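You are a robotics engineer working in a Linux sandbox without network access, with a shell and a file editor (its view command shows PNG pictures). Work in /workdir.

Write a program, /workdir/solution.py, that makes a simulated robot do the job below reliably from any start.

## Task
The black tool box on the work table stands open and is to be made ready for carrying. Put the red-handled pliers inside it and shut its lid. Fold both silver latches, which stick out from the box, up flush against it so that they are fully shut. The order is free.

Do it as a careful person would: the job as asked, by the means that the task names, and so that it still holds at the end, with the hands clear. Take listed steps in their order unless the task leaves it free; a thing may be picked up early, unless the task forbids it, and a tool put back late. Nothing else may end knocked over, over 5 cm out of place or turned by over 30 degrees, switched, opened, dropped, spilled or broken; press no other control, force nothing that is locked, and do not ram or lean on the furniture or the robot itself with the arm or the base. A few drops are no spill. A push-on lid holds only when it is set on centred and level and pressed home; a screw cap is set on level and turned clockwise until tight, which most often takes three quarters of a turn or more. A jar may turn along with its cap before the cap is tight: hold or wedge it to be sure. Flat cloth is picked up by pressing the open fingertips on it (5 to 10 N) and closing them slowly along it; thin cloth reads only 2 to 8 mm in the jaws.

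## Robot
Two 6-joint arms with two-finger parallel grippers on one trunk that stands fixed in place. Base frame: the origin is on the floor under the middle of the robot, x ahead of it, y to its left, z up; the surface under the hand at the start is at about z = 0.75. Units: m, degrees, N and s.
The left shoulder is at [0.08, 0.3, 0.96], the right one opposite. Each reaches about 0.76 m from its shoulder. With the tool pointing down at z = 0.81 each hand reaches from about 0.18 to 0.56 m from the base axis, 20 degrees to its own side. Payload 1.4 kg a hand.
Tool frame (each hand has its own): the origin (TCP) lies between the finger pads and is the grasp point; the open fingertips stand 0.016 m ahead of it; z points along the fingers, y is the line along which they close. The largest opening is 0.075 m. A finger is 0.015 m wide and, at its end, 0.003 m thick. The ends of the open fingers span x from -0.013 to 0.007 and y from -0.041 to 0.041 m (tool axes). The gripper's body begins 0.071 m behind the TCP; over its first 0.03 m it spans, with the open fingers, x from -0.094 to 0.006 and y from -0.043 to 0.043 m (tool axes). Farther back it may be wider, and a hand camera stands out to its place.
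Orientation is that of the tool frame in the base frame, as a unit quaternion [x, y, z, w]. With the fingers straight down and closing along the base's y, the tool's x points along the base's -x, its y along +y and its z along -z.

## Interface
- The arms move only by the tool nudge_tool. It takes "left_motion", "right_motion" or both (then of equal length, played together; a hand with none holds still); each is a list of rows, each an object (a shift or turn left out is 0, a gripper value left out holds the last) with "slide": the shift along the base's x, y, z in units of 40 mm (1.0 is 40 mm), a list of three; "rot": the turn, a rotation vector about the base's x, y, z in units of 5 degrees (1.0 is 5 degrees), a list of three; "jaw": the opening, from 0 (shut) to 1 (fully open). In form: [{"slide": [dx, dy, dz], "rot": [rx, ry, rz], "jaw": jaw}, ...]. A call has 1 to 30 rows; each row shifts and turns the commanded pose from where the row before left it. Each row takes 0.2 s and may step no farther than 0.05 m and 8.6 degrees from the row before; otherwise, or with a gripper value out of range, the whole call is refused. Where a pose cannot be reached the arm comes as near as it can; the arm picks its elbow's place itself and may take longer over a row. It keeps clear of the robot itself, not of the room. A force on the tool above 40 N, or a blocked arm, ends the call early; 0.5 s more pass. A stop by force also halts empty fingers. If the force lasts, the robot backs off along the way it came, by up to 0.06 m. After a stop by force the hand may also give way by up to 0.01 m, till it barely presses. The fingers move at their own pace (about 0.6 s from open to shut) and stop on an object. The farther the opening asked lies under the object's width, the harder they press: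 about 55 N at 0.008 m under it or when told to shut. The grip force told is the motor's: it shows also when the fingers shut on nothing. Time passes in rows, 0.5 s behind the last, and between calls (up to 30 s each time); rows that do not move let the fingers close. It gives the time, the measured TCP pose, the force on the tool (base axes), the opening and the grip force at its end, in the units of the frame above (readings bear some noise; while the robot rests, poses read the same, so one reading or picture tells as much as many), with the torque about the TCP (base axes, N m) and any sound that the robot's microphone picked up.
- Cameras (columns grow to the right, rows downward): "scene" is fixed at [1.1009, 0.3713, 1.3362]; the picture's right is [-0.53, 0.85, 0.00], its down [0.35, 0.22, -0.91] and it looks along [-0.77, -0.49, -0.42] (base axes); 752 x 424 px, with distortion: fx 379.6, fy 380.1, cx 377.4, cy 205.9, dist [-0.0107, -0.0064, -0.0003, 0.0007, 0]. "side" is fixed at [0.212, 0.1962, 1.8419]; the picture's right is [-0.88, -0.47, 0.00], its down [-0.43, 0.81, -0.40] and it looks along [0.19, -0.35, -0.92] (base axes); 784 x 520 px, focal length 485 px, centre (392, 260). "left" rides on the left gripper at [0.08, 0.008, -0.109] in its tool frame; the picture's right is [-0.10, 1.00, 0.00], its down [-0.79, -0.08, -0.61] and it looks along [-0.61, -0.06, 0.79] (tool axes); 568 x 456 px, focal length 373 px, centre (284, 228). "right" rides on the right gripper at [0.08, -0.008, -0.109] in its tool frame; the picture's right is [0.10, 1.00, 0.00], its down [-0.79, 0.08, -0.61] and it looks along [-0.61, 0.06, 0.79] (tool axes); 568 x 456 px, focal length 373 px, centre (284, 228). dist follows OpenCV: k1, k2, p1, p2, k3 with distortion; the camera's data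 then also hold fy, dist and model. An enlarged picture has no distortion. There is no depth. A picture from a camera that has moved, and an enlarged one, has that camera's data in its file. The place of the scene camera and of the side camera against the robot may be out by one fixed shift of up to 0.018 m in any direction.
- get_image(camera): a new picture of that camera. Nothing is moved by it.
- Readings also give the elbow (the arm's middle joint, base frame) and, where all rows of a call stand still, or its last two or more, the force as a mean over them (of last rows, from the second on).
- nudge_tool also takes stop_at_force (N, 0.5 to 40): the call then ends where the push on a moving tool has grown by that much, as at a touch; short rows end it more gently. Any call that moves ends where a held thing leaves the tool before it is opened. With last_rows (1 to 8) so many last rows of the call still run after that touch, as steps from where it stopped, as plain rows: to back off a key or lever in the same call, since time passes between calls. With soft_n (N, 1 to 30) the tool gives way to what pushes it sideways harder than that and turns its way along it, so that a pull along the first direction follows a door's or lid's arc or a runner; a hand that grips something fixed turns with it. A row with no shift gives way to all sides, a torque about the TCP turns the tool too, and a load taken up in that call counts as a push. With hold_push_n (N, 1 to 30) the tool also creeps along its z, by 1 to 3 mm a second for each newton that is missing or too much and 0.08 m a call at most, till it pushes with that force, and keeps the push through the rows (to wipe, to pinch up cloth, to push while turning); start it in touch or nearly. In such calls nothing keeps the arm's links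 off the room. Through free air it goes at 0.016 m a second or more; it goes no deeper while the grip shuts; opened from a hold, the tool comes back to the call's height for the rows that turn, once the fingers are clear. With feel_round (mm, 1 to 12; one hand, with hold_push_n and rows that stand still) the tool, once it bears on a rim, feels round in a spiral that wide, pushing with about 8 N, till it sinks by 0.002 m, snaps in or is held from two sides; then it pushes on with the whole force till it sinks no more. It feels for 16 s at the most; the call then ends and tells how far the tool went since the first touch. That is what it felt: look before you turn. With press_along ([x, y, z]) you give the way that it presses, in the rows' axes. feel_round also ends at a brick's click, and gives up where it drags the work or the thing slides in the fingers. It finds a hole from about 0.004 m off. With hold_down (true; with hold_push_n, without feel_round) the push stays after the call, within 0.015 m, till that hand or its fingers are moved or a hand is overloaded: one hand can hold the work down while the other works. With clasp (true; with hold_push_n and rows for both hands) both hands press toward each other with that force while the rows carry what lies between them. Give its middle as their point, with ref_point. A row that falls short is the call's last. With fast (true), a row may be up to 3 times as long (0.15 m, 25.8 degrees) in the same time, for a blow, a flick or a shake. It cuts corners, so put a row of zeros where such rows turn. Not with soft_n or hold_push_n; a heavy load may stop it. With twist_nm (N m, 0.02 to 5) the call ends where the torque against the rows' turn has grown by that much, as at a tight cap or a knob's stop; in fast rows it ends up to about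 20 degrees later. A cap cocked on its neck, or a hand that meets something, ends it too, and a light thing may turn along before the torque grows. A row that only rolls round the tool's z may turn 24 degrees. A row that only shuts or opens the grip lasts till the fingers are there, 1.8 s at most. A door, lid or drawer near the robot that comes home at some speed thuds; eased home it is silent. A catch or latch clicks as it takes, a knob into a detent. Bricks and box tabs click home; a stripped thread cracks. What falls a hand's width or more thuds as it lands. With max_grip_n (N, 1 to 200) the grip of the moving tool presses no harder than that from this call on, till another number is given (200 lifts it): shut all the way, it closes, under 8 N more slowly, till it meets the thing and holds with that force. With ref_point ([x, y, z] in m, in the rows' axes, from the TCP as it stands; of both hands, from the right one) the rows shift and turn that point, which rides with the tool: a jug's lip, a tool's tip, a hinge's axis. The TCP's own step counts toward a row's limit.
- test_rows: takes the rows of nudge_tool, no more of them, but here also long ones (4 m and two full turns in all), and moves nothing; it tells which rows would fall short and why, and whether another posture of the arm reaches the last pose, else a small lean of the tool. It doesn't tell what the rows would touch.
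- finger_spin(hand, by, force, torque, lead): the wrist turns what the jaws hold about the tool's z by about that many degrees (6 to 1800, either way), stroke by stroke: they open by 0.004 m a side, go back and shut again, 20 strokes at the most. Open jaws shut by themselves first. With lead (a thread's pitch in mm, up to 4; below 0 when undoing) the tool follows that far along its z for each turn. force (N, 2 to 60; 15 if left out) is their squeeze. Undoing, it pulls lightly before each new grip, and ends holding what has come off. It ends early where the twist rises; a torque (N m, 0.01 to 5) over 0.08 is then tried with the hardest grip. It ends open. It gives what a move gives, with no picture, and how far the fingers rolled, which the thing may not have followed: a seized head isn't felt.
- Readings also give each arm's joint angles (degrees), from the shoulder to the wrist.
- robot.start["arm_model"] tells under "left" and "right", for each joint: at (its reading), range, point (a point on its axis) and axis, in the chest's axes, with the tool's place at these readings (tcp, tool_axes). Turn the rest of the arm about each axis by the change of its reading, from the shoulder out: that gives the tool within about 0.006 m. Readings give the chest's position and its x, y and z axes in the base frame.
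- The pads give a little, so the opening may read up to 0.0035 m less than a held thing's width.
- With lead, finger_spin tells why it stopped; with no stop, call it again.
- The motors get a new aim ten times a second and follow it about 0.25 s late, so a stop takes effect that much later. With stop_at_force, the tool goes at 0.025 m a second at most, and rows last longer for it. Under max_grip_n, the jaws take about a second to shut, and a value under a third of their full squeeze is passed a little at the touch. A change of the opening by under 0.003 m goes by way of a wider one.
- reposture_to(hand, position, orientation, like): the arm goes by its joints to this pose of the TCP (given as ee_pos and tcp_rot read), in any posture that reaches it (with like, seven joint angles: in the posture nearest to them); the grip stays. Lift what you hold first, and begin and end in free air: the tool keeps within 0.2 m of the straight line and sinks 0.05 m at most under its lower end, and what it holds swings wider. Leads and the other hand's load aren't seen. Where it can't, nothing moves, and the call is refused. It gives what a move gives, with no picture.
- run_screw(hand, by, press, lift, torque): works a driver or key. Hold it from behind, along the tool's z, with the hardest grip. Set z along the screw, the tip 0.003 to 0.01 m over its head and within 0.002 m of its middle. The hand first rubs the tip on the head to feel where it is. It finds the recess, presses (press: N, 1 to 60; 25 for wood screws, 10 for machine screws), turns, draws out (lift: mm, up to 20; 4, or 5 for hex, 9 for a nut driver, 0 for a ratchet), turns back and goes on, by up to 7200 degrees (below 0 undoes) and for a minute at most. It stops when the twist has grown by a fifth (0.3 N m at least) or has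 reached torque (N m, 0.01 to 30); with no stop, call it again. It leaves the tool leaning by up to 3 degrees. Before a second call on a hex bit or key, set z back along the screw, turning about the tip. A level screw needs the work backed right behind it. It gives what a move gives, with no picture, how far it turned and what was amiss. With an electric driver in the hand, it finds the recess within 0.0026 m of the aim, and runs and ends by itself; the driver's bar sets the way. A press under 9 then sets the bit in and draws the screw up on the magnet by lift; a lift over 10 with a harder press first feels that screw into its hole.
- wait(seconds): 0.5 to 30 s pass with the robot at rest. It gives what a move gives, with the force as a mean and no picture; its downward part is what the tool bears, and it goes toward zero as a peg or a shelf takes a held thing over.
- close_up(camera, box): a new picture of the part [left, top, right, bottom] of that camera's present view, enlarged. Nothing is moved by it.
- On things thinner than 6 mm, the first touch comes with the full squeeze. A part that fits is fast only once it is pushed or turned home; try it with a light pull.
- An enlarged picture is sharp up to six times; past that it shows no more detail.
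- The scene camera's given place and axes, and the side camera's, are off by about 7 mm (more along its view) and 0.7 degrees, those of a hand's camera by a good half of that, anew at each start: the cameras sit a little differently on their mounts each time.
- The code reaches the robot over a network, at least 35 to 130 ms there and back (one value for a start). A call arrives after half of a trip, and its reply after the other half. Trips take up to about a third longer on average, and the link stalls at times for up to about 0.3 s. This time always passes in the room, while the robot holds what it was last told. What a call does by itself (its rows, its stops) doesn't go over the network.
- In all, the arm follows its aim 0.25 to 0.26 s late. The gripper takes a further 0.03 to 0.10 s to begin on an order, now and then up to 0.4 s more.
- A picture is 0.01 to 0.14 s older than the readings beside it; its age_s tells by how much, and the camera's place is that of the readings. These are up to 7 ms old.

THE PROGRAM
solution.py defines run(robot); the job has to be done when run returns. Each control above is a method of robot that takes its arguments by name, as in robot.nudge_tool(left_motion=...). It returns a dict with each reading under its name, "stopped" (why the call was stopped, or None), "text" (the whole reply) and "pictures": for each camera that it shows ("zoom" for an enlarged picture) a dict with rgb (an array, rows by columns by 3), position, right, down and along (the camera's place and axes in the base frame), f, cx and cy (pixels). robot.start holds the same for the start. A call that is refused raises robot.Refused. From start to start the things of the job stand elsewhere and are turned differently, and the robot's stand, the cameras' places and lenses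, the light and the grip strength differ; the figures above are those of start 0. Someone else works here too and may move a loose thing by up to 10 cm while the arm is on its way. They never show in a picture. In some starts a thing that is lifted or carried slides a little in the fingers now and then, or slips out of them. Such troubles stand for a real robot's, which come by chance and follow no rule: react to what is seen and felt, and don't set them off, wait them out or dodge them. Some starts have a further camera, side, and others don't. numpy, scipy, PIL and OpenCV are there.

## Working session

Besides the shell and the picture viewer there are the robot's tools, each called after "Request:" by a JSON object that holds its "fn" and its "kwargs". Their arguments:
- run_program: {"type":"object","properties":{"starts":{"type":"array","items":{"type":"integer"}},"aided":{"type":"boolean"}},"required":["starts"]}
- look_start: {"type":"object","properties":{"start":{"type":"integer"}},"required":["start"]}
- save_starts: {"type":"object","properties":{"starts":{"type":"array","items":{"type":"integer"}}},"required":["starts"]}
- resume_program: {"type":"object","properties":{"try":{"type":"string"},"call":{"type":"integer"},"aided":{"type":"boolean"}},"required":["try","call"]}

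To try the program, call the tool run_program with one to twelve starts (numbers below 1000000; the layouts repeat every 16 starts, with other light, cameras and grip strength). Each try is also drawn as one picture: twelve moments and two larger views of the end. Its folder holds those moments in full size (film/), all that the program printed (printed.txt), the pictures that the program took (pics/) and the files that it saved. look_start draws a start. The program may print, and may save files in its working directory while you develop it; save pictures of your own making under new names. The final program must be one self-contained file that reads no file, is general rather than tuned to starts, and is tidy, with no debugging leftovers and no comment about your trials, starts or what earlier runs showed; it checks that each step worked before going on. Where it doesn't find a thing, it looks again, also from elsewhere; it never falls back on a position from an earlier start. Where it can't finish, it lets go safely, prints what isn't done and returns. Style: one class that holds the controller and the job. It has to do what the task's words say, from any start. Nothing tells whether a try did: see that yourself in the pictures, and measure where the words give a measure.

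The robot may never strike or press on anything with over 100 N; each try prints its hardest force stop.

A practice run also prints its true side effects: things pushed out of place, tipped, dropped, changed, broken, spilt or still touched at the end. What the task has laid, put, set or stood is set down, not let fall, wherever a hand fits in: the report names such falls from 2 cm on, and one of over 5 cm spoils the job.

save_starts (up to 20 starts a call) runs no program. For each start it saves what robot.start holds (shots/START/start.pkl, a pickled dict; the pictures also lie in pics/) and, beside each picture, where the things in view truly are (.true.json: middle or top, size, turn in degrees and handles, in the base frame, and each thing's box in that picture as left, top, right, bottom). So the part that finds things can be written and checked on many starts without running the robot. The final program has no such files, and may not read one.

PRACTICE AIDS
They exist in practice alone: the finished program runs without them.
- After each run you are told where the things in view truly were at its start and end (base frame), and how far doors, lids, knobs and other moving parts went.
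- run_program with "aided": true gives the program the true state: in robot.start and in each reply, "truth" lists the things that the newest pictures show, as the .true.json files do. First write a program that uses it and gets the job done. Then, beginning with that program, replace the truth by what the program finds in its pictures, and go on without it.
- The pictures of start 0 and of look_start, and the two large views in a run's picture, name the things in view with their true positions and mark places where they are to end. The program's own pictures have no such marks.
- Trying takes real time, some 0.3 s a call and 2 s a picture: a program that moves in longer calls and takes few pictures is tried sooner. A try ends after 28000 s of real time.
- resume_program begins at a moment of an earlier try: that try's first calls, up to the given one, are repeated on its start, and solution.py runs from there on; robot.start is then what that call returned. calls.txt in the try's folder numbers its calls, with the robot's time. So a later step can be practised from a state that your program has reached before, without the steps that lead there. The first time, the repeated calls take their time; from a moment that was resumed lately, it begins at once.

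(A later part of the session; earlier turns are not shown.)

Request:
{"fn": "run_program", "kwargs": {"starts": [267,279,280,282,283,284,285,286,287,295,297,299], "aided": true}}

```text
start 267: the program ran to its end; ended at 281 s after 112 calls; force stops 0; side effects: none; picture: runs/033_start267/film.png
truly, at the start (base frame, m): pliers middle [0.239, -0.085, 0.758], turned 3.0 degrees; tool box top [0.552, 0.07, 0.76], turned -135.0 degrees; tool box lid middle [0.672, -0.059, 0.975], turned to 105.0 degrees (shut 0.0, open 105.0); left catch middle [0.536, 0.236, 0.841], turned to 100.0 degrees (shut 0.0, open 100.0); right catch middle [0.381, 0.081, 0.835], turned to 100.0 degrees (shut 0.0, open 100.0); screw middle [0.551, -0.316, 0.821], turned -135.0 degrees; chair seat middle [0.467, -0.492, 0.79], turned -135.0 degrees; screw middle [0.643, -0.192, 0.769], turned 156.0 degrees; tool box middle [0.55, 0.069, 0.82], turned -135.0 degrees; screw middle [0.649, -0.189, 0.766], turned -90.0 degrees; screw middle [0.661, -0.197, 0.771], turned -19.0 degrees; screw middle [0.67, -0.206, 0.77], turned -131.0 degrees; screw middle [0.688, -0.225, 0.769], turned 87.0 degrees; washer middle [0.668, -0.18, 0.763], turned -75.0 degrees; screw middle [0.679, -0.2, 0.771], turned -158.0 degrees; screw middle [0.673, -0.181, 0.767], turned 75.0 degrees
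truly, at the end (base frame, m): pliers middle [0.518, 0.058, 0.767], turned -138.0 degrees; tool box top [0.551, 0.068, 0.76], turned -134.0 degrees; tool box lid middle [0.544, 0.071, 0.921], turned to -0.0 degrees (shut 0.0, open 105.0); left catch middle [0.54, 0.229, 0.872], turned to 0.1 degrees (shut 0.0, open 100.0); right catch middle [0.387, 0.071, 0.869], turned to 0.0 degrees (shut 0.0, open 100.0); chair seat middle [0.467, -0.492, 0.79], turned -135.0 degrees; flat screwdriver middle [0.266, -0.679, 0.764], turned -39.0 degrees; screw middle [0.467, -0.221, 0.821], turned -135.0 degrees; screw middle [0.551, -0.316, 0.821], turned -135.0 degrees; gas lift column middle [0.15, -0.834, 1.078], slid to 0.1 (shut 0.0, open 0.1); tension knob middle [0.089, -0.78, 0.846], turned to 720.0 degrees (shut 0.0, open 2160.0); screw middle [0.639, -0.404, 0.821], turned -135.0 degrees; rocking housing middle [0.13, -0.816, 0.809], turned to -0.0 degrees (shut 0.0, open 12.0)
truly, parts that move: tool box lid turns from 0 (shut) to 105 (open) degrees: 105 at the start, -0 to 105 on the way, -0 at the end; left catch turns from 0 (shut) to 100 (open) degrees: 100 at the start, 0.1 to 100 on the way, 0.1 at the end; right catch turns from 0 (shut) to 100 (open) degrees: 100 at the start, 0 to 100 on the way, 0 at the end; gas lift column slides from 0 (shut) to 100 (open) mm: 100 at the start, 100 to 100 on the way, 100 at the end; tension knob turns from 0 (shut) to 2160 (open) degrees: 720 at the start, 720 to 720 on the way, 720 at the end; rocking housing turns from 0 (shut) to 12 (open) degrees: -0 at the start, -0 to -0 on the way, -0 at the end
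Done: the pliers are in the box, and its lid and both latches are shut.
t 280.5 cpu 111

start 279: the program ran to its end; ended at 260 s after 105 calls; force stops 0; side effects: none; picture: runs/033_start279/film.png
truly, at the start (base frame, m): pliers middle [0.224, -0.21, 0.758], turned -155.0 degrees; tool box top [0.552, 0.07, 0.76], turned -135.0 degrees; tool box lid middle [0.672, -0.059, 0.975], turned to 105.0 degrees (shut 0.0, open 105.0); left catch middle [0.536, 0.236, 0.841], turned to 100.0 degrees (shut 0.0, open 100.0); right catch middle [0.381, 0.081, 0.835], turned to 100.0 degrees (shut 0.0, open 100.0); screw middle [0.551, -0.316, 0.821], turned -135.0 degrees; chair seat middle [0.467, -0.492, 0.79], turned -135.0 degrees; tool box middle [0.55, 0.069, 0.82], turned -135.0 degrees; screw middle [0.643, -0.192, 0.769], turned 156.0 degrees; screw middle [0.649, -0.189, 0.766], turned -90.0 degrees; screw middle [0.661, -0.197, 0.771], turned -19.0 degrees; screw middle [0.67, -0.206, 0.77], turned -131.0 degrees; screw middle [0.688, -0.225, 0.769], turned 87.0 degrees; washer middle [0.668, -0.18, 0.763], turned -75.0 degrees; screw middle [0.679, -0.2, 0.771], turned -158.0 degrees; screw middle [0.673, -0.181, 0.767], turned 75.0 degrees
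truly, at the end (base frame, m): pliers middle [0.537, 0.067, 0.767], turned 38.0 degrees; tool box top [0.551, 0.069, 0.76], turned -135.0 degrees; tool box lid middle [0.544, 0.072, 0.921], turned to -0.0 degrees (shut 0.0, open 105.0); left catch middle [0.541, 0.23, 0.872], turned to 0.1 degrees (shut 0.0, open 100.0); right catch middle [0.387, 0.074, 0.869], turned to 0.0 degrees (shut 0.0, open 100.0); chair seat middle [0.467, -0.492, 0.79], turned -135.0 degrees; flat screwdriver middle [0.266, -0.679, 0.764], turned -39.0 degrees; screw middle [0.551, -0.316, 0.821], turned -135.0 degrees; gas lift column middle [0.15, -0.834, 1.078], slid to 0.1 (shut 0.0, open 0.1); tension knob middle [0.089, -0.78, 0.846], turned to 720.0 degrees (shut 0.0, open 2160.0); screw middle [0.639, -0.404, 0.821], turned -135.0 degrees; rocking housing middle [0.13, -0.816, 0.809], turned to -0.0 degrees (shut 0.0, open 12.0)
truly, parts that move: tool box lid turns from 0 (shut) to 105 (open) degrees: 105 at the start, -0 to 105 on the way, -0 at the end; left catch turns from 0 (shut) to 100 (open) degrees: 100 at the start, 0.1 to 100 on the way, 0.1 at the end; right catch turns from 0 (shut) to 100 (open) degrees: 100 at the start, 0 to 100 on the way, 0 at the end; gas lift column slides from 0 (shut) to 100 (open) mm: 100 at the start, 100 to 100 on the way, 100 at the end; tension knob turns from 0 (shut) to 2160 (open) degrees: 720 at the start, 720 to 720 on the way, 720 at the end; rocking housing turns from 0 (shut) to 12 (open) degrees: -0 at the start, -0 to -0 on the way, -0 at the end
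Done: the pliers are in the box, and its lid and both latches are shut.
t 259.8 cpu 111

start 280: the program ran to its end; ended at 262 s after 95 calls; force stops 0; side effects: none; picture: runs/033_start280/film.png
truly, at the start (base frame, m): pliers middle [0.39, -0.197, 0.758], turned -108.0 degrees; tool box top [0.658, 0.034, 0.76], turned -135.0 degrees; tool box lid middle [0.778, -0.095, 0.975], turned to 105.0 degrees (shut 0.0, open 105.0); left catch middle [0.642, 0.201, 0.841], turned to 100.0 degrees (shut 0.0, open 100.0); right catch middle [0.487, 0.045, 0.835], turned to 100.0 degrees (shut 0.0, open 100.0); screw middle [0.573, -0.256, 0.821], turned -135.0 degrees; chair seat middle [0.573, -0.527, 0.79], turned -135.0 degrees; screw middle [0.749, -0.227, 0.769], turned 156.0 degrees; tool box middle [0.656, 0.033, 0.82], turned -135.0 degrees; screw middle [0.767, -0.232, 0.771], turned -19.0 degrees; screw middle [0.776, -0.241, 0.77], turned -131.0 degrees; flat screwdriver middle [0.372, -0.714, 0.764], turned -39.0 degrees; screw middle [0.779, -0.216, 0.767], turned 75.0 degrees; screw middle [0.781, -0.196, 0.766], turned 48.0 degrees; screw middle [0.786, -0.207, 0.766], turned -104.0 degrees; screw tray middle [0.806, -0.242, 0.77], turned -135.0 degrees
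truly, at the end (base frame, m): pliers middle [0.678, 0.014, 0.768], turned -113.0 degrees; tool box top [0.657, 0.034, 0.76], turned -135.0 degrees; tool box lid middle [0.65, 0.037, 0.921], turned to -0.0 degrees (shut 0.0, open 105.0); left catch middle [0.648, 0.195, 0.872], turned to 0.0 degrees (shut 0.0, open 100.0); right catch middle [0.493, 0.039, 0.869], turned to 0.0 degrees (shut 0.0, open 100.0); flat screwdriver middle [0.372, -0.714, 0.764], turned -39.0 degrees; chair seat middle [0.573, -0.527, 0.79], turned -135.0 degrees; tension knob middle [0.195, -0.815, 0.846], turned to 720.0 degrees (shut 0.0, open 2160.0); gas lift column middle [0.256, -0.869, 1.078], slid to 0.1 (shut 0.0, open 0.1); screw middle [0.658, -0.351, 0.821], turned -135.0 degrees; rocking housing middle [0.236, -0.852, 0.809], turned to -0.0 degrees (shut 0.0, open 12.0)
truly, parts that move: tool box lid turns from 0 (shut) to 105 (open) degrees: 105 at the start, -0 to 105 on the way, -0 at the end; left catch turns from 0 (shut) to 100 (open) degrees: 100 at the start, -0 to 100 on the way, 0 at the end; right catch turns from 0 (shut) to 100 (open) degrees: 100 at the start, 0 to 100 on the way, 0 at the end; tension knob turns from 0 (shut) to 2160 (open) degrees: 720 at the start, 720 to 720 on the way, 720 at the end; gas lift column slides from 0 (shut) to 100 (open) mm: 100 at the start, 100 to 100 on the way, 100 at the end; rocking housing turns from 0 (shut) to 12 (open) degrees: -0 at the start, -0 to -0 on the way, -0 at the end
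Done: the pliers are in the box, and its lid and both latches are shut.
t 262.2 cpu 109

start 282: the program ran to its end; ended at 449 s after 203 calls; force stops 0; side effects: none; picture: runs/033_start282/film.png
truly, at the start (base frame, m): pliers middle [0.299, -0.111, 0.758], turned -103.0 degrees; tool box top [0.587, 0.034, 0.76], turned -135.0 degrees; tool box lid middle [0.707, -0.095, 0.975], turned to 105.0 degrees (shut 0.0, open 105.0); left catch middle [0.572, 0.201, 0.841], turned to 100.0 degrees (shut 0.0, open 100.0); right catch middle [0.417, 0.045, 0.835], turned to 100.0 degrees (shut 0.0, open 100.0); screw middle [0.502, -0.256, 0.821], turned -135.0 degrees; chair seat middle [0.502, -0.527, 0.79], turned -135.0 degrees; screw middle [0.678, -0.227, 0.769], turned 156.0 degrees; screw middle [0.684, -0.224, 0.766], turned -90.0 degrees; screw middle [0.696, -0.232, 0.771], turned -19.0 degrees; screw middle [0.705, -0.241, 0.77], turned -131.0 degrees; tool box middle [0.585, 0.033, 0.82], turned -135.0 degrees; washer middle [0.703, -0.216, 0.763], turned -75.0 degrees; screw middle [0.708, -0.216, 0.767], turned 75.0 degrees; screw middle [0.714, -0.235, 0.771], turned -158.0 degrees; screw middle [0.723, -0.26, 0.769], turned 87.0 degrees
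truly, at the end (base frame, m): pliers middle [0.551, 0.002, 0.767], turned -132.0 degrees; tool box top [0.586, 0.034, 0.76], turned -135.0 degrees; tool box lid middle [0.579, 0.037, 0.921], turned to -0.0 degrees (shut 0.0, open 105.0); left catch middle [0.577, 0.195, 0.872], turned to 0.1 degrees (shut 0.0, open 100.0); right catch middle [0.422, 0.039, 0.869], turned to 0.0 degrees (shut 0.0, open 100.0); chair seat middle [0.502, -0.527, 0.79], turned -135.0 degrees; flat screwdriver middle [0.301, -0.714, 0.764], turned -39.0 degrees; screw middle [0.587, -0.351, 0.821], turned -135.0 degrees; tension knob middle [0.124, -0.815, 0.846], turned to 720.0 degrees (shut 0.0, open 2160.0); gas lift column middle [0.185, -0.869, 1.078], slid to 0.1 (shut 0.0, open 0.1)
truly, parts that move: tool box lid turns from 0 (shut) to 105 (open) degrees: 105 at the start, -0 to 105 on the way, -0 at the end; left catch turns from 0 (shut) to 100 (open) degrees: 100 at the start, 0.1 to 100 on the way, 0.1 at the end; right catch turns from 0 (shut) to 100 (open) degrees: 100 at the start, 0 to 100 on the way, 0 at the end; tension knob turns from 0 (shut) to 2160 (open) degrees: 720 at the start, 720 to 720 on the way, 720 at the end; gas lift column slides from 0 (shut) to 100 (open) mm: 100 at the start, 100 to 100 on the way, 100 at the end
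Trying again: left hand: stopped in row 13 (left hand): the held thing left the tool; the commanded pose is now the measured one.
Trying again: left hand: stopped in row 15 (left hand): the held thing left the tool; the commanded pose is now the measured one.
Trying again: left hand: stopped in row 12 (left hand): the held thing left the tool; the commanded pose is now the measured one.
Done: the pliers are in the box, and its lid and both latches are shut.
t 449.1 cpu 165

start 283: the program ran to its end; ended at 270 s after 106 calls; force stops 0; side effects: none; picture: runs/033_start283/film.png
truly, at the start (base frame, m): pliers middle [0.239, -0.085, 0.758], turned 3.0 degrees; tool box top [0.552, 0.07, 0.76], turned -135.0 degrees; tool box lid middle [0.672, -0.059, 0.975], turned to 105.0 degrees (shut 0.0, open 105.0); left catch middle [0.536, 0.236, 0.841], turned to 100.0 degrees (shut 0.0, open 100.0); right catch middle [0.381, 0.081, 0.835], turned to 100.0 degrees (shut 0.0, open 100.0); screw middle [0.551, -0.316, 0.821], turned -135.0 degrees; chair seat middle [0.467, -0.492, 0.79], turned -135.0 degrees; tool box middle [0.55, 0.069, 0.82], turned -135.0 degrees; screw middle [0.643, -0.192, 0.769], turned 156.0 degrees; screw middle [0.649, -0.189, 0.766], turned -90.0 degrees; screw middle [0.661, -0.197, 0.771], turned -19.0 degrees; screw middle [0.67, -0.206, 0.77], turned -131.0 degrees; screw middle [0.688, -0.225, 0.769], turned 87.0 degrees; washer middle [0.668, -0.18, 0.763], turned -75.0 degrees; screw middle [0.679, -0.2, 0.771], turned -158.0 degrees; screw middle [0.673, -0.181, 0.767], turned 75.0 degrees
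truly, at the end (base frame, m): pliers middle [0.54, 0.075, 0.767], turned -136.0 degrees; tool box top [0.551, 0.069, 0.76], turned -135.0 degrees; tool box lid middle [0.544, 0.072, 0.921], turned to -0.0 degrees (shut 0.0, open 105.0); left catch middle [0.542, 0.23, 0.872], turned to 0.1 degrees (shut 0.0, open 100.0); right catch middle [0.387, 0.074, 0.869], turned to 0.0 degrees (shut 0.0, open 100.0); chair seat middle [0.467, -0.492, 0.79], turned -135.0 degrees; flat screwdriver middle [0.266, -0.679, 0.764], turned -39.0 degrees; screw middle [0.551, -0.316, 0.821], turned -135.0 degrees; gas lift column middle [0.15, -0.834, 1.078], slid to 0.1 (shut 0.0, open 0.1); screw middle [0.639, -0.404, 0.821], turned -135.0 degrees; tension knob middle [0.089, -0.78, 0.846], turned to 720.0 degrees (shut 0.0, open 2160.0); rocking housing middle [0.13, -0.816, 0.809], turned to -0.0 degrees (shut 0.0, open 12.0)
truly, parts that move: tool box lid turns from 0 (shut) to 105 (open) degrees: 105 at the start, -0 to 105 on the way, -0 at the end; left catch turns from 0 (shut) to 100 (open) degrees: 100 at the start, 0.1 to 100 on the way, 0.1 at the end; right catch turns from 0 (shut) to 100 (open) degrees: 100 at the start, 0 to 100 on the way, 0 at the end; gas lift column slides from 0 (shut) to 100 (open) mm: 100 at the start, 100 to 100 on the way, 100 at the end; tension knob turns from 0 (shut) to 2160 (open) degrees: 720 at the start, 720 to 720 on the way, 720 at the end; rocking housing turns from 0 (shut) to 12 (open) degrees: -0 at the start, -0 to -0 on the way, -0 at the end
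Done: the pliers are in the box, and its lid and both latches are shut.
t 269.7 cpu 111

start 284: the program ran to its end; ended at 291 s after 116 calls; force stops 0; side effects: none; picture: runs/033_start284/film.png
truly, at the start (base frame, m): pliers middle [0.534, -0.234, 0.758], turned 90.0 degrees; tool box top [0.591, 0.139, 0.76], turned -90.0 degrees; tool box lid middle [0.767, 0.133, 0.975], turned to 105.0 degrees (shut 0.0, open 105.0); left catch middle [0.462, 0.247, 0.841], turned to 100.0 degrees (shut 0.0, open 100.0); right catch middle [0.463, 0.027, 0.835], turned to 100.0 degrees (shut 0.0, open 100.0); tool box middle [0.59, 0.137, 0.82], turned -90.0 degrees; cross-head screwdriver middle [0.766, 0.05, 0.764], turned -95.0 degrees
truly, at the end (base frame, m): pliers middle [0.639, 0.082, 0.768], turned 105.0 degrees; tool box top [0.59, 0.138, 0.76], turned -90.0 degrees; tool box lid middle [0.583, 0.136, 0.921], turned to -0.0 degrees (shut 0.0, open 105.0); left catch middle [0.47, 0.246, 0.872], turned to 0.1 degrees (shut 0.0, open 100.0); right catch middle [0.471, 0.026, 0.869], turned to 0.0 degrees (shut 0.0, open 100.0)
truly, parts that move: tool box lid turns from 0 (shut) to 105 (open) degrees: 105 at the start, -0 to 105 on the way, -0 at the end; left catch turns from 0 (shut) to 100 (open) degrees: 100 at the start, 0.1 to 100 on the way, 0.1 at the end; right catch turns from 0 (shut) to 100 (open) degrees: 100 at the start, 0 to 100 on the way, 0 at the end
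Done: the pliers are in the box, and its lid and both latches are shut.
t 290.9 cpu 102

start 285: the program ran to its end; ended at 261 s after 103 calls; force stops 0; side effects: none; picture: runs/033_start285/film.png
truly, at the start (base frame, m): pliers middle [0.242, -0.131, 0.758], turned -128.0 degrees; tool box top [0.587, 0.034, 0.76], turned -135.0 degrees; tool box lid middle [0.707, -0.095, 0.975], turned to 105.0 degrees (shut 0.0, open 105.0); left catch middle [0.572, 0.201, 0.841], turned to 100.0 degrees (shut 0.0, open 100.0); right catch middle [0.417, 0.045, 0.835], turned to 100.0 degrees (shut 0.0, open 100.0); screw middle [0.502, -0.256, 0.821], turned -135.0 degrees; screw middle [0.587, -0.351, 0.821], turned -135.0 degrees; chair seat middle [0.502, -0.527, 0.79], turned -135.0 degrees; screw middle [0.678, -0.227, 0.769], turned 156.0 degrees; screw middle [0.696, -0.232, 0.771], turned -19.0 degrees; screw middle [0.705, -0.241, 0.77], turned -131.0 degrees; tool box middle [0.585, 0.033, 0.82], turned -135.0 degrees; washer middle [0.703, -0.216, 0.763], turned -75.0 degrees; screw middle [0.708, -0.216, 0.767], turned 75.0 degrees; screw middle [0.714, -0.235, 0.771], turned -158.0 degrees; screw middle [0.723, -0.26, 0.769], turned 87.0 degrees
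truly, at the end (base frame, m): pliers middle [0.568, 0.001, 0.767], turned 37.0 degrees; tool box top [0.587, 0.034, 0.76], turned -135.0 degrees; tool box lid middle [0.58, 0.037, 0.921], turned to -0.0 degrees (shut 0.0, open 105.0); left catch middle [0.578, 0.195, 0.872], turned to 0.1 degrees (shut 0.0, open 100.0); right catch middle [0.423, 0.039, 0.869], turned to 0.0 degrees (shut 0.0, open 100.0); chair seat middle [0.502, -0.527, 0.79], turned -135.0 degrees; flat screwdriver middle [0.301, -0.714, 0.764], turned -39.0 degrees; screw middle [0.587, -0.351, 0.821], turned -135.0 degrees; tension knob middle [0.124, -0.815, 0.846], turned to 720.0 degrees (shut 0.0, open 2160.0); gas lift column middle [0.185, -0.869, 1.078], slid to 0.1 (shut 0.0, open 0.1); screw middle [0.674, -0.44, 0.821], turned -135.0 degrees
truly, parts that move: tool box lid turns from 0 (shut) to 105 (open) degrees: 105 at the start, -0 to 105 on the way, -0 at the end; left catch turns from 0 (shut) to 100 (open) degrees: 100 at the start, 0.1 to 100 on the way, 0.1 at the end; right catch turns from 0 (shut) to 100 (open) degrees: 100 at the start, 0 to 100 on the way, 0 at the end; tension knob turns from 0 (shut) to 2160 (open) degrees: 720 at the start, 720 to 720 on the way, 720 at the end; gas lift column slides from 0 (shut) to 100 (open) mm: 100 at the start, 100 to 100 on the way, 100 at the end
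Done: the pliers are in the box, and its lid and both latches are shut.
t 260.7 cpu 108

start 286: the program ran to its end; ended at 256 s after 99 calls; force stops 0; side effects: none; picture: runs/033_start286/film.png
truly, at the start (base frame, m): pliers middle [0.27, -0.327, 0.758], turned 12.0 degrees; tool box top [0.587, -0.036, 0.76], turned -135.0 degrees; tool box lid middle [0.707, -0.165, 0.975], turned to 105.0 degrees (shut 0.0, open 105.0); left catch middle [0.572, 0.13, 0.841], turned to 100.0 degrees (shut 0.0, open 100.0); right catch middle [0.417, -0.025, 0.835], turned to 100.0 degrees (shut 0.0, open 100.0); screw middle [0.502, -0.327, 0.821], turned -135.0 degrees; screw middle [0.678, -0.298, 0.769], turned 156.0 degrees; screw middle [0.684, -0.295, 0.766], turned -90.0 degrees; screw middle [0.693, -0.305, 0.766], turned 174.0 degrees; chair seat middle [0.502, -0.598, 0.79], turned -135.0 degrees; washer middle [0.703, -0.286, 0.763], turned -75.0 degrees; screw middle [0.708, -0.287, 0.767], turned 75.0 degrees; screw middle [0.71, -0.266, 0.766], turned 48.0 degrees; tool box middle [0.585, -0.037, 0.82], turned -135.0 degrees; cross-head screwdriver middle [0.648, -0.223, 0.764], turned -140.0 degrees; screw tray middle [0.736, -0.313, 0.77], turned -135.0 degrees
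truly, at the end (base frame, m): pliers middle [0.534, -0.078, 0.766], turned -86.0 degrees; tool box top [0.586, -0.037, 0.76], turned -134.0 degrees; tool box lid middle [0.579, -0.034, 0.921], turned to -0.0 degrees (shut 0.0, open 105.0); left catch middle [0.576, 0.124, 0.872], turned to 0.1 degrees (shut 0.0, open 100.0); right catch middle [0.422, -0.033, 0.869], turned to 0.0 degrees (shut 0.0, open 100.0); screw middle [0.502, -0.327, 0.821], turned -135.0 degrees; chair seat middle [0.502, -0.598, 0.79], turned -135.0 degrees; screw middle [0.587, -0.422, 0.821], turned -135.0 degrees; flat screwdriver middle [0.301, -0.785, 0.764], turned -39.0 degrees
truly, parts that move: tool box lid turns from 0 (shut) to 105 (open) degrees: 105 at the start, -0 to 105 on the way, -0 at the end; left catch turns from 0 (shut) to 100 (open) degrees: 100 at the start, 0.1 to 100 on the way, 0.1 at the end; right catch turns from 0 (shut) to 100 (open) degrees: 100 at the start, -0 to 100 on the way, 0 at the end
Done: the pliers are in the box, and its lid and both latches are shut.
t 255.7 cpu 93

start 287: the program ran to its end; ended at 522 s after 221 calls; force stops 0; side effects: none; picture: runs/033_start287/film.png
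truly, at the start (base frame, m): pliers middle [0.293, -0.112, 0.758], turned -75.0 degrees; tool box top [0.622, -0.001, 0.76], turned -135.0 degrees; tool box lid middle [0.742, -0.13, 0.975], turned to 105.0 degrees (shut 0.0, open 105.0); left catch middle [0.607, 0.166, 0.841], turned to 100.0 degrees (shut 0.0, open 100.0); right catch middle [0.452, 0.01, 0.835], turned to 100.0 degrees (shut 0.0, open 100.0); screw middle [0.537, -0.292, 0.821], turned -135.0 degrees; chair seat middle [0.538, -0.563, 0.79], turned -135.0 degrees; screw middle [0.713, -0.263, 0.769], turned 156.0 degrees; tool box middle [0.621, -0.002, 0.82], turned -135.0 degrees; cross-head screwdriver middle [0.683, -0.188, 0.764], turned -140.0 degrees; screw tray middle [0.771, -0.278, 0.77], turned -135.0 degrees; flat screwdriver middle [0.336, -0.749, 0.764], turned -39.0 degrees
truly, at the end (base frame, m): pliers middle [0.636, -0.049, 0.768], turned -113.0 degrees; tool box top [0.62, -0.004, 0.76], turned -134.0 degrees; tool box lid middle [0.613, -0.001, 0.921], turned to -0.0 degrees (shut 0.0, open 105.0); left catch middle [0.608, 0.157, 0.872], turned to 0.1 degrees (shut 0.0, open 100.0); right catch middle [0.456, -0.003, 0.869], turned to 0.0 degrees (shut 0.0, open 100.0); chair seat middle [0.538, -0.563, 0.79], turned -135.0 degrees; flat screwdriver middle [0.336, -0.749, 0.764], turned -39.0 degrees; screw middle [0.622, -0.387, 0.821], turned -135.0 degrees; tension knob middle [0.159, -0.85, 0.846], turned to 720.0 degrees (shut 0.0, open 2160.0)
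truly, parts that move: tool box lid turns from 0 (shut) to 105 (open) degrees: 105 at the start, -0 to 105 on the way, -0 at the end; left catch turns from 0 (shut) to 100 (open) degrees: 100 at the start, 0.1 to 100 on the way, 0.1 at the end; right catch turns from 0 (shut) to 100 (open) degrees: 100 at the start, -0 to 100 on the way, 0 at the end; tension knob turns from 0 (shut) to 2160 (open) degrees: 720 at the start, 720 to 720 on the way, 720 at the end
Trying again: the pliers have moved.
Trying again: something lies too close beside the pliers.
Done: the pliers are in the box, and its lid and both latches are shut.
t 521.6 cpu 221

start 295: the program ran to its end; ended at 393 s after 179 calls; force stops 0; side effects: none; picture: runs/033_start295/film.png
truly, at the start (base frame, m): pliers middle [0.224, -0.21, 0.758], turned -155.0 degrees; tool box top [0.552, 0.07, 0.76], turned -135.0 degrees; tool box lid middle [0.672, -0.059, 0.975], turned to 105.0 degrees (shut 0.0, open 105.0); left catch middle [0.536, 0.236, 0.841], turned to 100.0 degrees (shut 0.0, open 100.0); right catch middle [0.381, 0.081, 0.835], turned to 100.0 degrees (shut 0.0, open 100.0); screw middle [0.551, -0.316, 0.821], turned -135.0 degrees; chair seat middle [0.467, -0.492, 0.79], turned -135.0 degrees; tool box middle [0.55, 0.069, 0.82], turned -135.0 degrees; screw middle [0.643, -0.192, 0.769], turned 156.0 degrees; screw middle [0.649, -0.189, 0.766], turned -90.0 degrees; screw middle [0.661, -0.197, 0.771], turned -19.0 degrees; screw middle [0.67, -0.206, 0.77], turned -131.0 degrees; screw middle [0.688, -0.225, 0.769], turned 87.0 degrees; washer middle [0.668, -0.18, 0.763], turned -75.0 degrees; screw middle [0.679, -0.2, 0.771], turned -158.0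 degrees; screw middle [0.673, -0.181, 0.767], turned 75.0 degrees
truly, at the end (base frame, m): pliers middle [0.507, 0.038, 0.766], turned -143.0 degrees; tool box top [0.551, 0.069, 0.76], turned -135.0 degrees; tool box lid middle [0.544, 0.073, 0.921], turned to -0.0 degrees (shut 0.0, open 105.0); left catch middle [0.542, 0.231, 0.872], turned to 0.1 degrees (shut 0.0, open 100.0); right catch middle [0.387, 0.075, 0.869], turned to 0.0 degrees (shut 0.0, open 100.0); chair seat middle [0.467, -0.492, 0.79], turned -135.0 degrees; flat screwdriver middle [0.266, -0.679, 0.764], turned -39.0 degrees; screw middle [0.551, -0.316, 0.821], turned -135.0 degrees; screw middle [0.639, -0.404, 0.821], turned -135.0 degrees; gas lift column middle [0.15, -0.834, 1.078], slid to 0.1 (shut 0.0, open 0.1); tension knob middle [0.089, -0.78, 0.846], turned to 720.0 degrees (shut 0.0, open 2160.0); rocking housing middle [0.13, -0.816, 0.809], turned to -0.0 degrees (shut 0.0, open 12.0)
truly, parts that move: tool box lid turns from 0 (shut) to 105 (open) degrees: 105 at the start, -0 to 105 on the way, -0 at the end; left catch turns from 0 (shut) to 100 (open) degrees: 100 at the start, 0.1 to 100 on the way, 0.1 at the end; right catch turns from 0 (shut) to 100 (open) degrees: 100 at the start, 0 to 100 on the way, 0 at the end; gas lift column slides from 0 (shut) to 100 (open) mm: 100 at the start, 100 to 100 on the way, 100 at the end; tension knob turns from 0 (shut) to 2160 (open) degrees: 720 at the start, 720 to 720 on the way, 720 at the end; rocking housing turns from 0 (shut) to 12 (open) degrees: -0 at the start, -0 to -0 on the way, -0 at the end
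Trying again: the pliers have moved.
Done: the pliers are in the box, and its lid and both latches are shut.
t 392.5 cpu 159

start 297: the program ran to its end; ended at 493 s after 142 calls; force stops 0; side effects: none; picture: runs/033_start297/film.png
truly, at the start (base frame, m): pliers middle [0.394, -0.191, 0.758], turned -128.0 degrees; tool box top [0.622, 0.07, 0.76], turned -135.0 degrees; tool box lid middle [0.742, -0.059, 0.975], turned to 105.0 degrees (shut 0.0, open 105.0); left catch middle [0.607, 0.236, 0.841], turned to 100.0 degrees (shut 0.0, open 100.0); right catch middle [0.452, 0.081, 0.835], turned to 100.0 degrees (shut 0.0, open 100.0); screw middle [0.537, -0.221, 0.821], turned -135.0 degrees; chair seat middle [0.538, -0.492, 0.79], turned -135.0 degrees; tool box middle [0.621, 0.069, 0.82], turned -135.0 degrees; screw middle [0.713, -0.192, 0.769], turned 156.0 degrees; screw middle [0.732, -0.197, 0.771], turned -19.0 degrees; screw middle [0.74, -0.206, 0.77], turned -131.0 degrees; screw middle [0.744, -0.181, 0.767], turned 75.0 degrees; flat screwdriver middle [0.336, -0.679, 0.764], turned -39.0 degrees; screw middle [0.749, -0.2, 0.771], turned -158.0 degrees; screw middle [0.758, -0.225, 0.769], turned 87.0 degrees; screw middle [0.746, -0.16, 0.766], turned 48.0 degrees
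truly, at the end (base frame, m): pliers middle [0.621, 0.02, 0.768], turned 25.0 degrees; tool box top [0.622, 0.069, 0.76], turned -135.0 degrees; tool box lid middle [0.615, 0.073, 0.921], turned to -0.0 degrees (shut 0.0, open 105.0); left catch middle [0.606, 0.238, 0.836], turned to 100.0 degrees (shut 0.0, open 100.0); right catch middle [0.451, 0.082, 0.833], turned to 100.0 degrees (shut 0.0, open 100.0); flat screwdriver middle [0.336, -0.679, 0.764], turned -39.0 degrees; chair seat middle [0.538, -0.492, 0.79], turned -135.0 degrees; tension knob middle [0.159, -0.78, 0.846], turned to 720.0 degrees (shut 0.0, open 2160.0); rocking housing middle [0.201, -0.816, 0.809], turned to -0.0 degrees (shut 0.0, open 12.0); screw middle [0.622, -0.316, 0.821], turned -135.0 degrees; tilt mechanism middle [0.209, -0.823, 0.773], turned -131.0 degrees
truly, parts that move: tool box lid turns from 0 (shut) to 105 (open) degrees: 105 at the start, -0 to 105 on the way, -0 at the end; left catch turns from 0 (shut) to 100 (open) degrees: 100 at the start, 100 to 100 on the way, 100 at the end; right catch turns from 0 (shut) to 100 (open) degrees: 100 at the start, 100 to 100 on the way, 100 at the end; tension knob turns from 0 (shut) to 2160 (open) degrees: 720 at the start, 720 to 720 on the way, 720 at the end; gas lift column slides from 0 (shut) to 100 (open) mm: 100 at the start, 100 to 100 on the way, 100 at the end; rocking housing turns from 0 (shut) to 12 (open) degrees: -0 at the start, -0 to -0 on the way, -0 at the end
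Trying again: something lies too close beside the pliers.
Trying again: left hand: stopped in row 19 (left hand): the held thing left the tool; the commanded pose is now the measured one.
Trying again: the right hand's camera does not find the box.
Trying again: no hand can get at the lid.
Trying again: no hand can get at the lid.
Trying again: no hand can get at the lid.
Trying again: no hand can get at the lid.
Trying again: no hand can get at the lid.
Trying again: no hand can get at the lid.
Trying again: no hand can get at the lid.
Trying again: no hand can get at the lid.
Trying again: no hand can get at the lid.
Trying again: no hand can get at the lid.
Trying again: no hand can get at the lid.
Trying again: no hand can get at the lid.
Trying again: no hand can get at the lid.
Not done: the lid is not shut; the right latch is not shut; the left latch is not shut.
t 325.9 cpu 338

start 299: the program ran to its end; ended at 268 s after 106 calls; force stops 0; side effects: none; picture: runs/033_start299/film.png
truly, at the start (base frame, m): pliers middle [0.239, -0.085, 0.758], turned 3.0 degrees; tool box top [0.552, 0.07, 0.76], turned -135.0 degrees; tool box lid middle [0.672, -0.059, 0.975], turned to 105.0 degrees (shut 0.0, open 105.0); left catch middle [0.536, 0.236, 0.841], turned to 100.0 degrees (shut 0.0, open 100.0); right catch middle [0.381, 0.081, 0.835], turned to 100.0 degrees (shut 0.0, open 100.0); screw middle [0.551, -0.316, 0.821], turned -135.0 degrees; chair seat middle [0.467, -0.492, 0.79], turned -135.0 degrees; tool box middle [0.55, 0.069, 0.82], turned -135.0 degrees; screw middle [0.643, -0.192, 0.769], turned 156.0 degrees; screw middle [0.649, -0.189, 0.766], turned -90.0 degrees; screw middle [0.661, -0.197, 0.771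], turned -19.0 degrees; screw middle [0.67, -0.206, 0.77], turned -131.0 degrees; screw middle [0.688, -0.225, 0.769], turned 87.0 degrees; screw middle [0.679, -0.2, 0.771], turned -158.0 degrees; washer middle [0.668, -0.18, 0.763], turned -75.0 degrees; screw middle [0.673, -0.181, 0.767], turned 75.0 degrees
truly, at the end (base frame, m): pliers middle [0.537, 0.084, 0.767], turned -135.0 degrees; tool box top [0.551, 0.07, 0.76], turned -135.0 degrees; tool box lid middle [0.544, 0.073, 0.921], turned to -0.0 degrees (shut 0.0, open 105.0); left catch middle [0.542, 0.231, 0.872], turned to 0.1 degrees (shut 0.0, open 100.0); right catch middle [0.387, 0.075, 0.869], turned to 0.0 degrees (shut 0.0, open 100.0); chair seat middle [0.467, -0.492, 0.79], turned -135.0 degrees; flat screwdriver middle [0.266, -0.679, 0.764], turned -39.0 degrees; screw middle [0.551, -0.316, 0.821], turned -135.0 degrees; screw middle [0.639, -0.404, 0.821], turned -135.0 degrees; gas lift column middle [0.15, -0.834, 1.078], slid to 0.1 (shut 0.0, open 0.1); tension knob middle [0.089, -0.78, 0.846], turned to 720.0 degrees (shut 0.0, open 2160.0); rocking housing middle [0.13, -0.816, 0.809], turned to -0.0 degrees (shut 0.0, open 12.0)
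truly, parts that move: tool box lid turns from 0 (shut) to 105 (open) degrees: 105 at the start, -0 to 105 on the way, -0 at the end; left catch turns from 0 (shut) to 100 (open) degrees: 100 at the start, 0.1 to 100 on the way, 0.1 at the end; right catch turns from 0 (shut) to 100 (open) degrees: 100 at the start, 0 to 100 on the way, 0 at the end; gas lift column slides from 0 (shut) to 100 (open) mm: 100 at the start, 100 to 100 on the way, 100 at the end; tension knob turns from 0 (shut) to 2160 (open) degrees: 720 at the start, 720 to 720 on the way, 720 at the end; rocking housing turns from 0 (shut) to 12 (open) degrees: -0 at the start, -0 to -0 on the way, -0 at the end
Done: the pliers are in the box, and its lid and both latches are shut.
t 268.0 cpu 110
```

```bash
cd /workdir && f(){ sed 's/ T \[[^]]*\]//; s/trim \[[^]]*\]//; s/  */ /g' | cut -c1-200; }; grep -n "" runs/033_start297/log.txt | sed -n '/shut_lid/,$p' | f | grep -v "travel\|back_off" | head -64
```

```text
254:shut_lid []
255: search (2.15, 'right', [[-10.0, 21.0, 113.0, -47.0, -55.0, 18.0], [38.0, 16.0, 161.0, -74.0, -8.0, -88.0]])
256: aim_at_box ['right']
258: l t265.9 n15 tip [-0.514 0.05 0.231] err [ 1. 0. -1.] [-0.5 0.2 0.2] F [2.3, 1.2, -1.0] w 0.018 | lid 105.0 L 100.0 R 100.0 box [0.621, 0.069, 0.82] pl [0.621, 0.02, 0.767] 24.0 tilt 3
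259: sight_box ['right']
261: r t271.1 n21 tip [ 0.078 -0.269 0.198] err [ 4. -2. 0.] [-0.8 -0.7 -0.5] F [1.3, -2.1, 1.5] w 0.0434 | lid 105.0 L 100.0 R 100.0 box [0.621, 0.069, 0.82] pl [0.621, 0.02, 0.767] 24.0 tilt 3
262: picture #23 right
263: observe right False q 0.82 n [ 484. 1119. 0. 0.] ang [ 0. 105. 100. 100.] box [0.62 0.067 0.757] [ 1.5 0.4 -44.9] ([-0.6, -0.3, 1.7, -3.2, 0.1, 0.7], [-3.0, 1.0, 2.0])
265: r t274.1 n6 tip [ 0.179 -0.233 0.286] err [-2. 2. -3.] [-0.3 0.5 0. ] F [-4.1, 0.9, -3.3] w 0.0751 | lid 105.0 L 100.0 R 100.0 box [0.621, 0.069, 0.82] pl [0.621, 0.02, 0.767] 24.0 tilt 3
266: settle ['right']
267: r t274.9 n1 tip [ 0.182 -0.233 0.29 ] err [-2. 1. -2.] [-0.3 0.2 -0. ] F [-7.0, 2.4, 0.3] w 0.0751 | lid 105.0 L 100.0 R 100.0 box [0.621, 0.069, 0.82] pl [0.621, 0.02, 0.767] 24.0 tilt 3
268: r t276.9 n7 tip [ 0.183 -0.157 0.29 ] err [-2. -0. -1.] [ 0.1 -0.2 0.1] F [-9.4, 0.5, 0.2] w 0.0751 | lid 105.0 L 100.0 R 100.0 box [0.621, 0.069, 0.82] pl [0.621, 0.02, 0.767] 24.0 tilt 3
269: lower_lid ['right']
270: r t281.1 n18 tip [-0.008 -0.154 0.249] err [ -0. 0. -14.] [-0.9 2.1 0.7] F [4.0, 2.0, -0.3] w 0.0751 | lid 38.3 L 100.0 R 100.0 box [0.621, 0.069, 0.82] pl [0.621, 0.02, 0.767] 24.0 tilt 3
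271: r t286.3 n23 tip [-0.072 -0.163 0.158] err [-0. -2. 1.] [-0.2 -0.1 -0.2] F [-2.6, -2.6, 3.8] w 0.0749 | lid 2.2 L 100.0 R 100.0 box [0.62, 0.07, 0.819] pl [0.621, 0.02, 0.768] 25.0 tilt 2
272: r t290.6 n19 tip [-0.072 -0.236 0.151] err [ 1. -0. -6.] [-0.7 -0. -0.3] F [0.4, 1.8, -3.4] w 0.0751 ['heard: thud'] | lid -0.0 L 100.0 R 100.0 box [0.62, 0.07, 0.819] pl [0.621, 0.02, 0.768] 25.
273: find_box []
274: picture #24 scene
275: angle lid 0.0
276: observe scene False q 0.92 n [780. 642. 39. 38.] ang [ 0. 0. 100. 99.8] box [0.617 0.073 0.757] [ 1.5 0.4 -44.4] 
277: angle lid 17.5
278: check_part ['right', 1]
280: r t294.7 n4 tip [-0.068 -0.269 0.174] err [ 1. -0. -2.] [ 0.6 -0.7 -0.3] F [1.7, 1.6, -4.6] w 0.0751 | lid -0.0 L 100.0 R 100.0 box [0.62, 0.07, 0.819] pl [0.621, 0.02, 0.768] 25.0 tilt 2
281: sight_box ['right']
283: r t301.5 n28 tip [-0.115 -0.338 0.226] err [-2. -3. -4.] [-0.4 -0. 0.4] F [-1.5, -3.6, -3.3] w 0.0751 | lid -0.0 L 100.0 R 100.0 box [0.62, 0.07, 0.819] pl [0.621, 0.02, 0.768] 25.0 tilt 2
284: picture #25 right
285: observe right False None box [0.617 0.073 0.757] [ 1.5 0.4 -44.4] ([-0.6, -0.3, 1.8, -3.2, 0.1, 0.7], [-4.0, 2.0, 3.0])
286: find_box []
287: picture #26 scene
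288: observe scene False q 0.80 n [939. 462. 34. 37.] ang [ 0. 14.6 92.4 100. ] box [0.615 0.075 0.757] [ 1.4 0.4 -44.5] 
290: r t308.3 n15 tip [-0.171 -0.163 0.137] err [-1. -3. -1.] [-0.4 0.6 0.2] F [-4.4, -8.7, -2.0] w 0.0751 | lid -0.0 L 100.0 R 100.0 box [0.62, 0.07, 0.819] pl [0.621, 0.02, 0.768] 25.0 tilt 2
291: picture #27 right
292: observe right False None box [0.615 0.075 0.757] [ 1.4 0.4 -44.5] ([-0.6, -0.3, 1.8, -3.2, 0.1, 0.7], [-4.0, 2.0, 3.0])
293: find_box []
294: picture #28 scene
295: observe scene False q 0.82 n [790. 456. 39. 38.] ang [ 0. 14.7 100. 100. ] box [0.615 0.075 0.757] [ 1.4 0.4 -44.4] 
297: r t315.3 n15 tip [-0.11 -0.357 0.232] err [-0. -2. -3.] [-0.6 0.1 0.1] F [2.1, 3.0, 4.0] w 0.0751 | lid -0.0 L 100.0 R 100.0 box [0.62, 0.07, 0.819] pl [0.621, 0.02, 0.768] 25.0 tilt 2
298: picture #29 right
299: observe right False None box [0.615 0.075 0.757] [ 1.4 0.4 -44.4] ([-0.7, -0.2, 1.8, -3.2, 0.2, 0.6], [-4.0, 3.0, 3.0])
300: find_box []
301: picture #30 scene
302: observe scene False q 0.81 n [833. 450. 39. 38.] ang [ 0. 14.8 100. 100. ] box [0.615 0.075 0.757] [ 1.4 0.4 -44.5] 
304: r t319.6 n3 tip [-0.081 -0.339 0.224] err [-3. -1. -5.] [-0.2 -0.1 0.3] F [-5.6, -3.1, -4.6] w 0.0751 | lid -0.0 L 100.0 R 100.0 box [0.62, 0.07, 0.819] pl [0.621, 0.02, 0.768] 25.0 tilt 2
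305: picture #31 right
306: observe right False None box [0.615 0.075 0.757] [ 1.4 0.4 -44.5] ([-0.7, -0.2, 1.8, -3.2, 0.2, 0.6], [-4.0, 3.0, 3.0])
307: find_box []
308: picture #32 scene
309: observe scene False q 0.82 n [833. 451. 39. 38.] ang [ 0. 14.8 100. 100. ] box [0.615 0.075 0.756] [ 1.3 0.4 -44.5] 
310: !! the right hand's camera does not find the box
311: !! the right hand's camera does not find the box
312: !! the right hand's camera does not find the box
313: !! the right hand's camera does not find the box
314:draw_back []
318: r t325.9 n15 tip [ 0.139 -0.609 0.25 ] err [-2. -3. -4.] [-0.4 0.4 0.4] F [1.6, 0.2, 0.2] w 0.0751 | lid -0.0 L 100.0 R 100.0 box [0.62, 0.07, 0.819] pl [0.621, 0.02, 0.768] 25.0 tilt 2
319:find_box []
320: picture #33 scene
321: angle lid 17.5
322: observe scene False q 0.92 n [780. 645. 39. 38.] ang [ 0. 0. 100. 99.9] box [0.615 0.075 0.756] [ 1.3 0.4 -44.7] 
323: angle lid 17.5
324:shut_lid []
325: search None
326: !! no hand can get at the lid
327:draw_back []
330:find_box []
```

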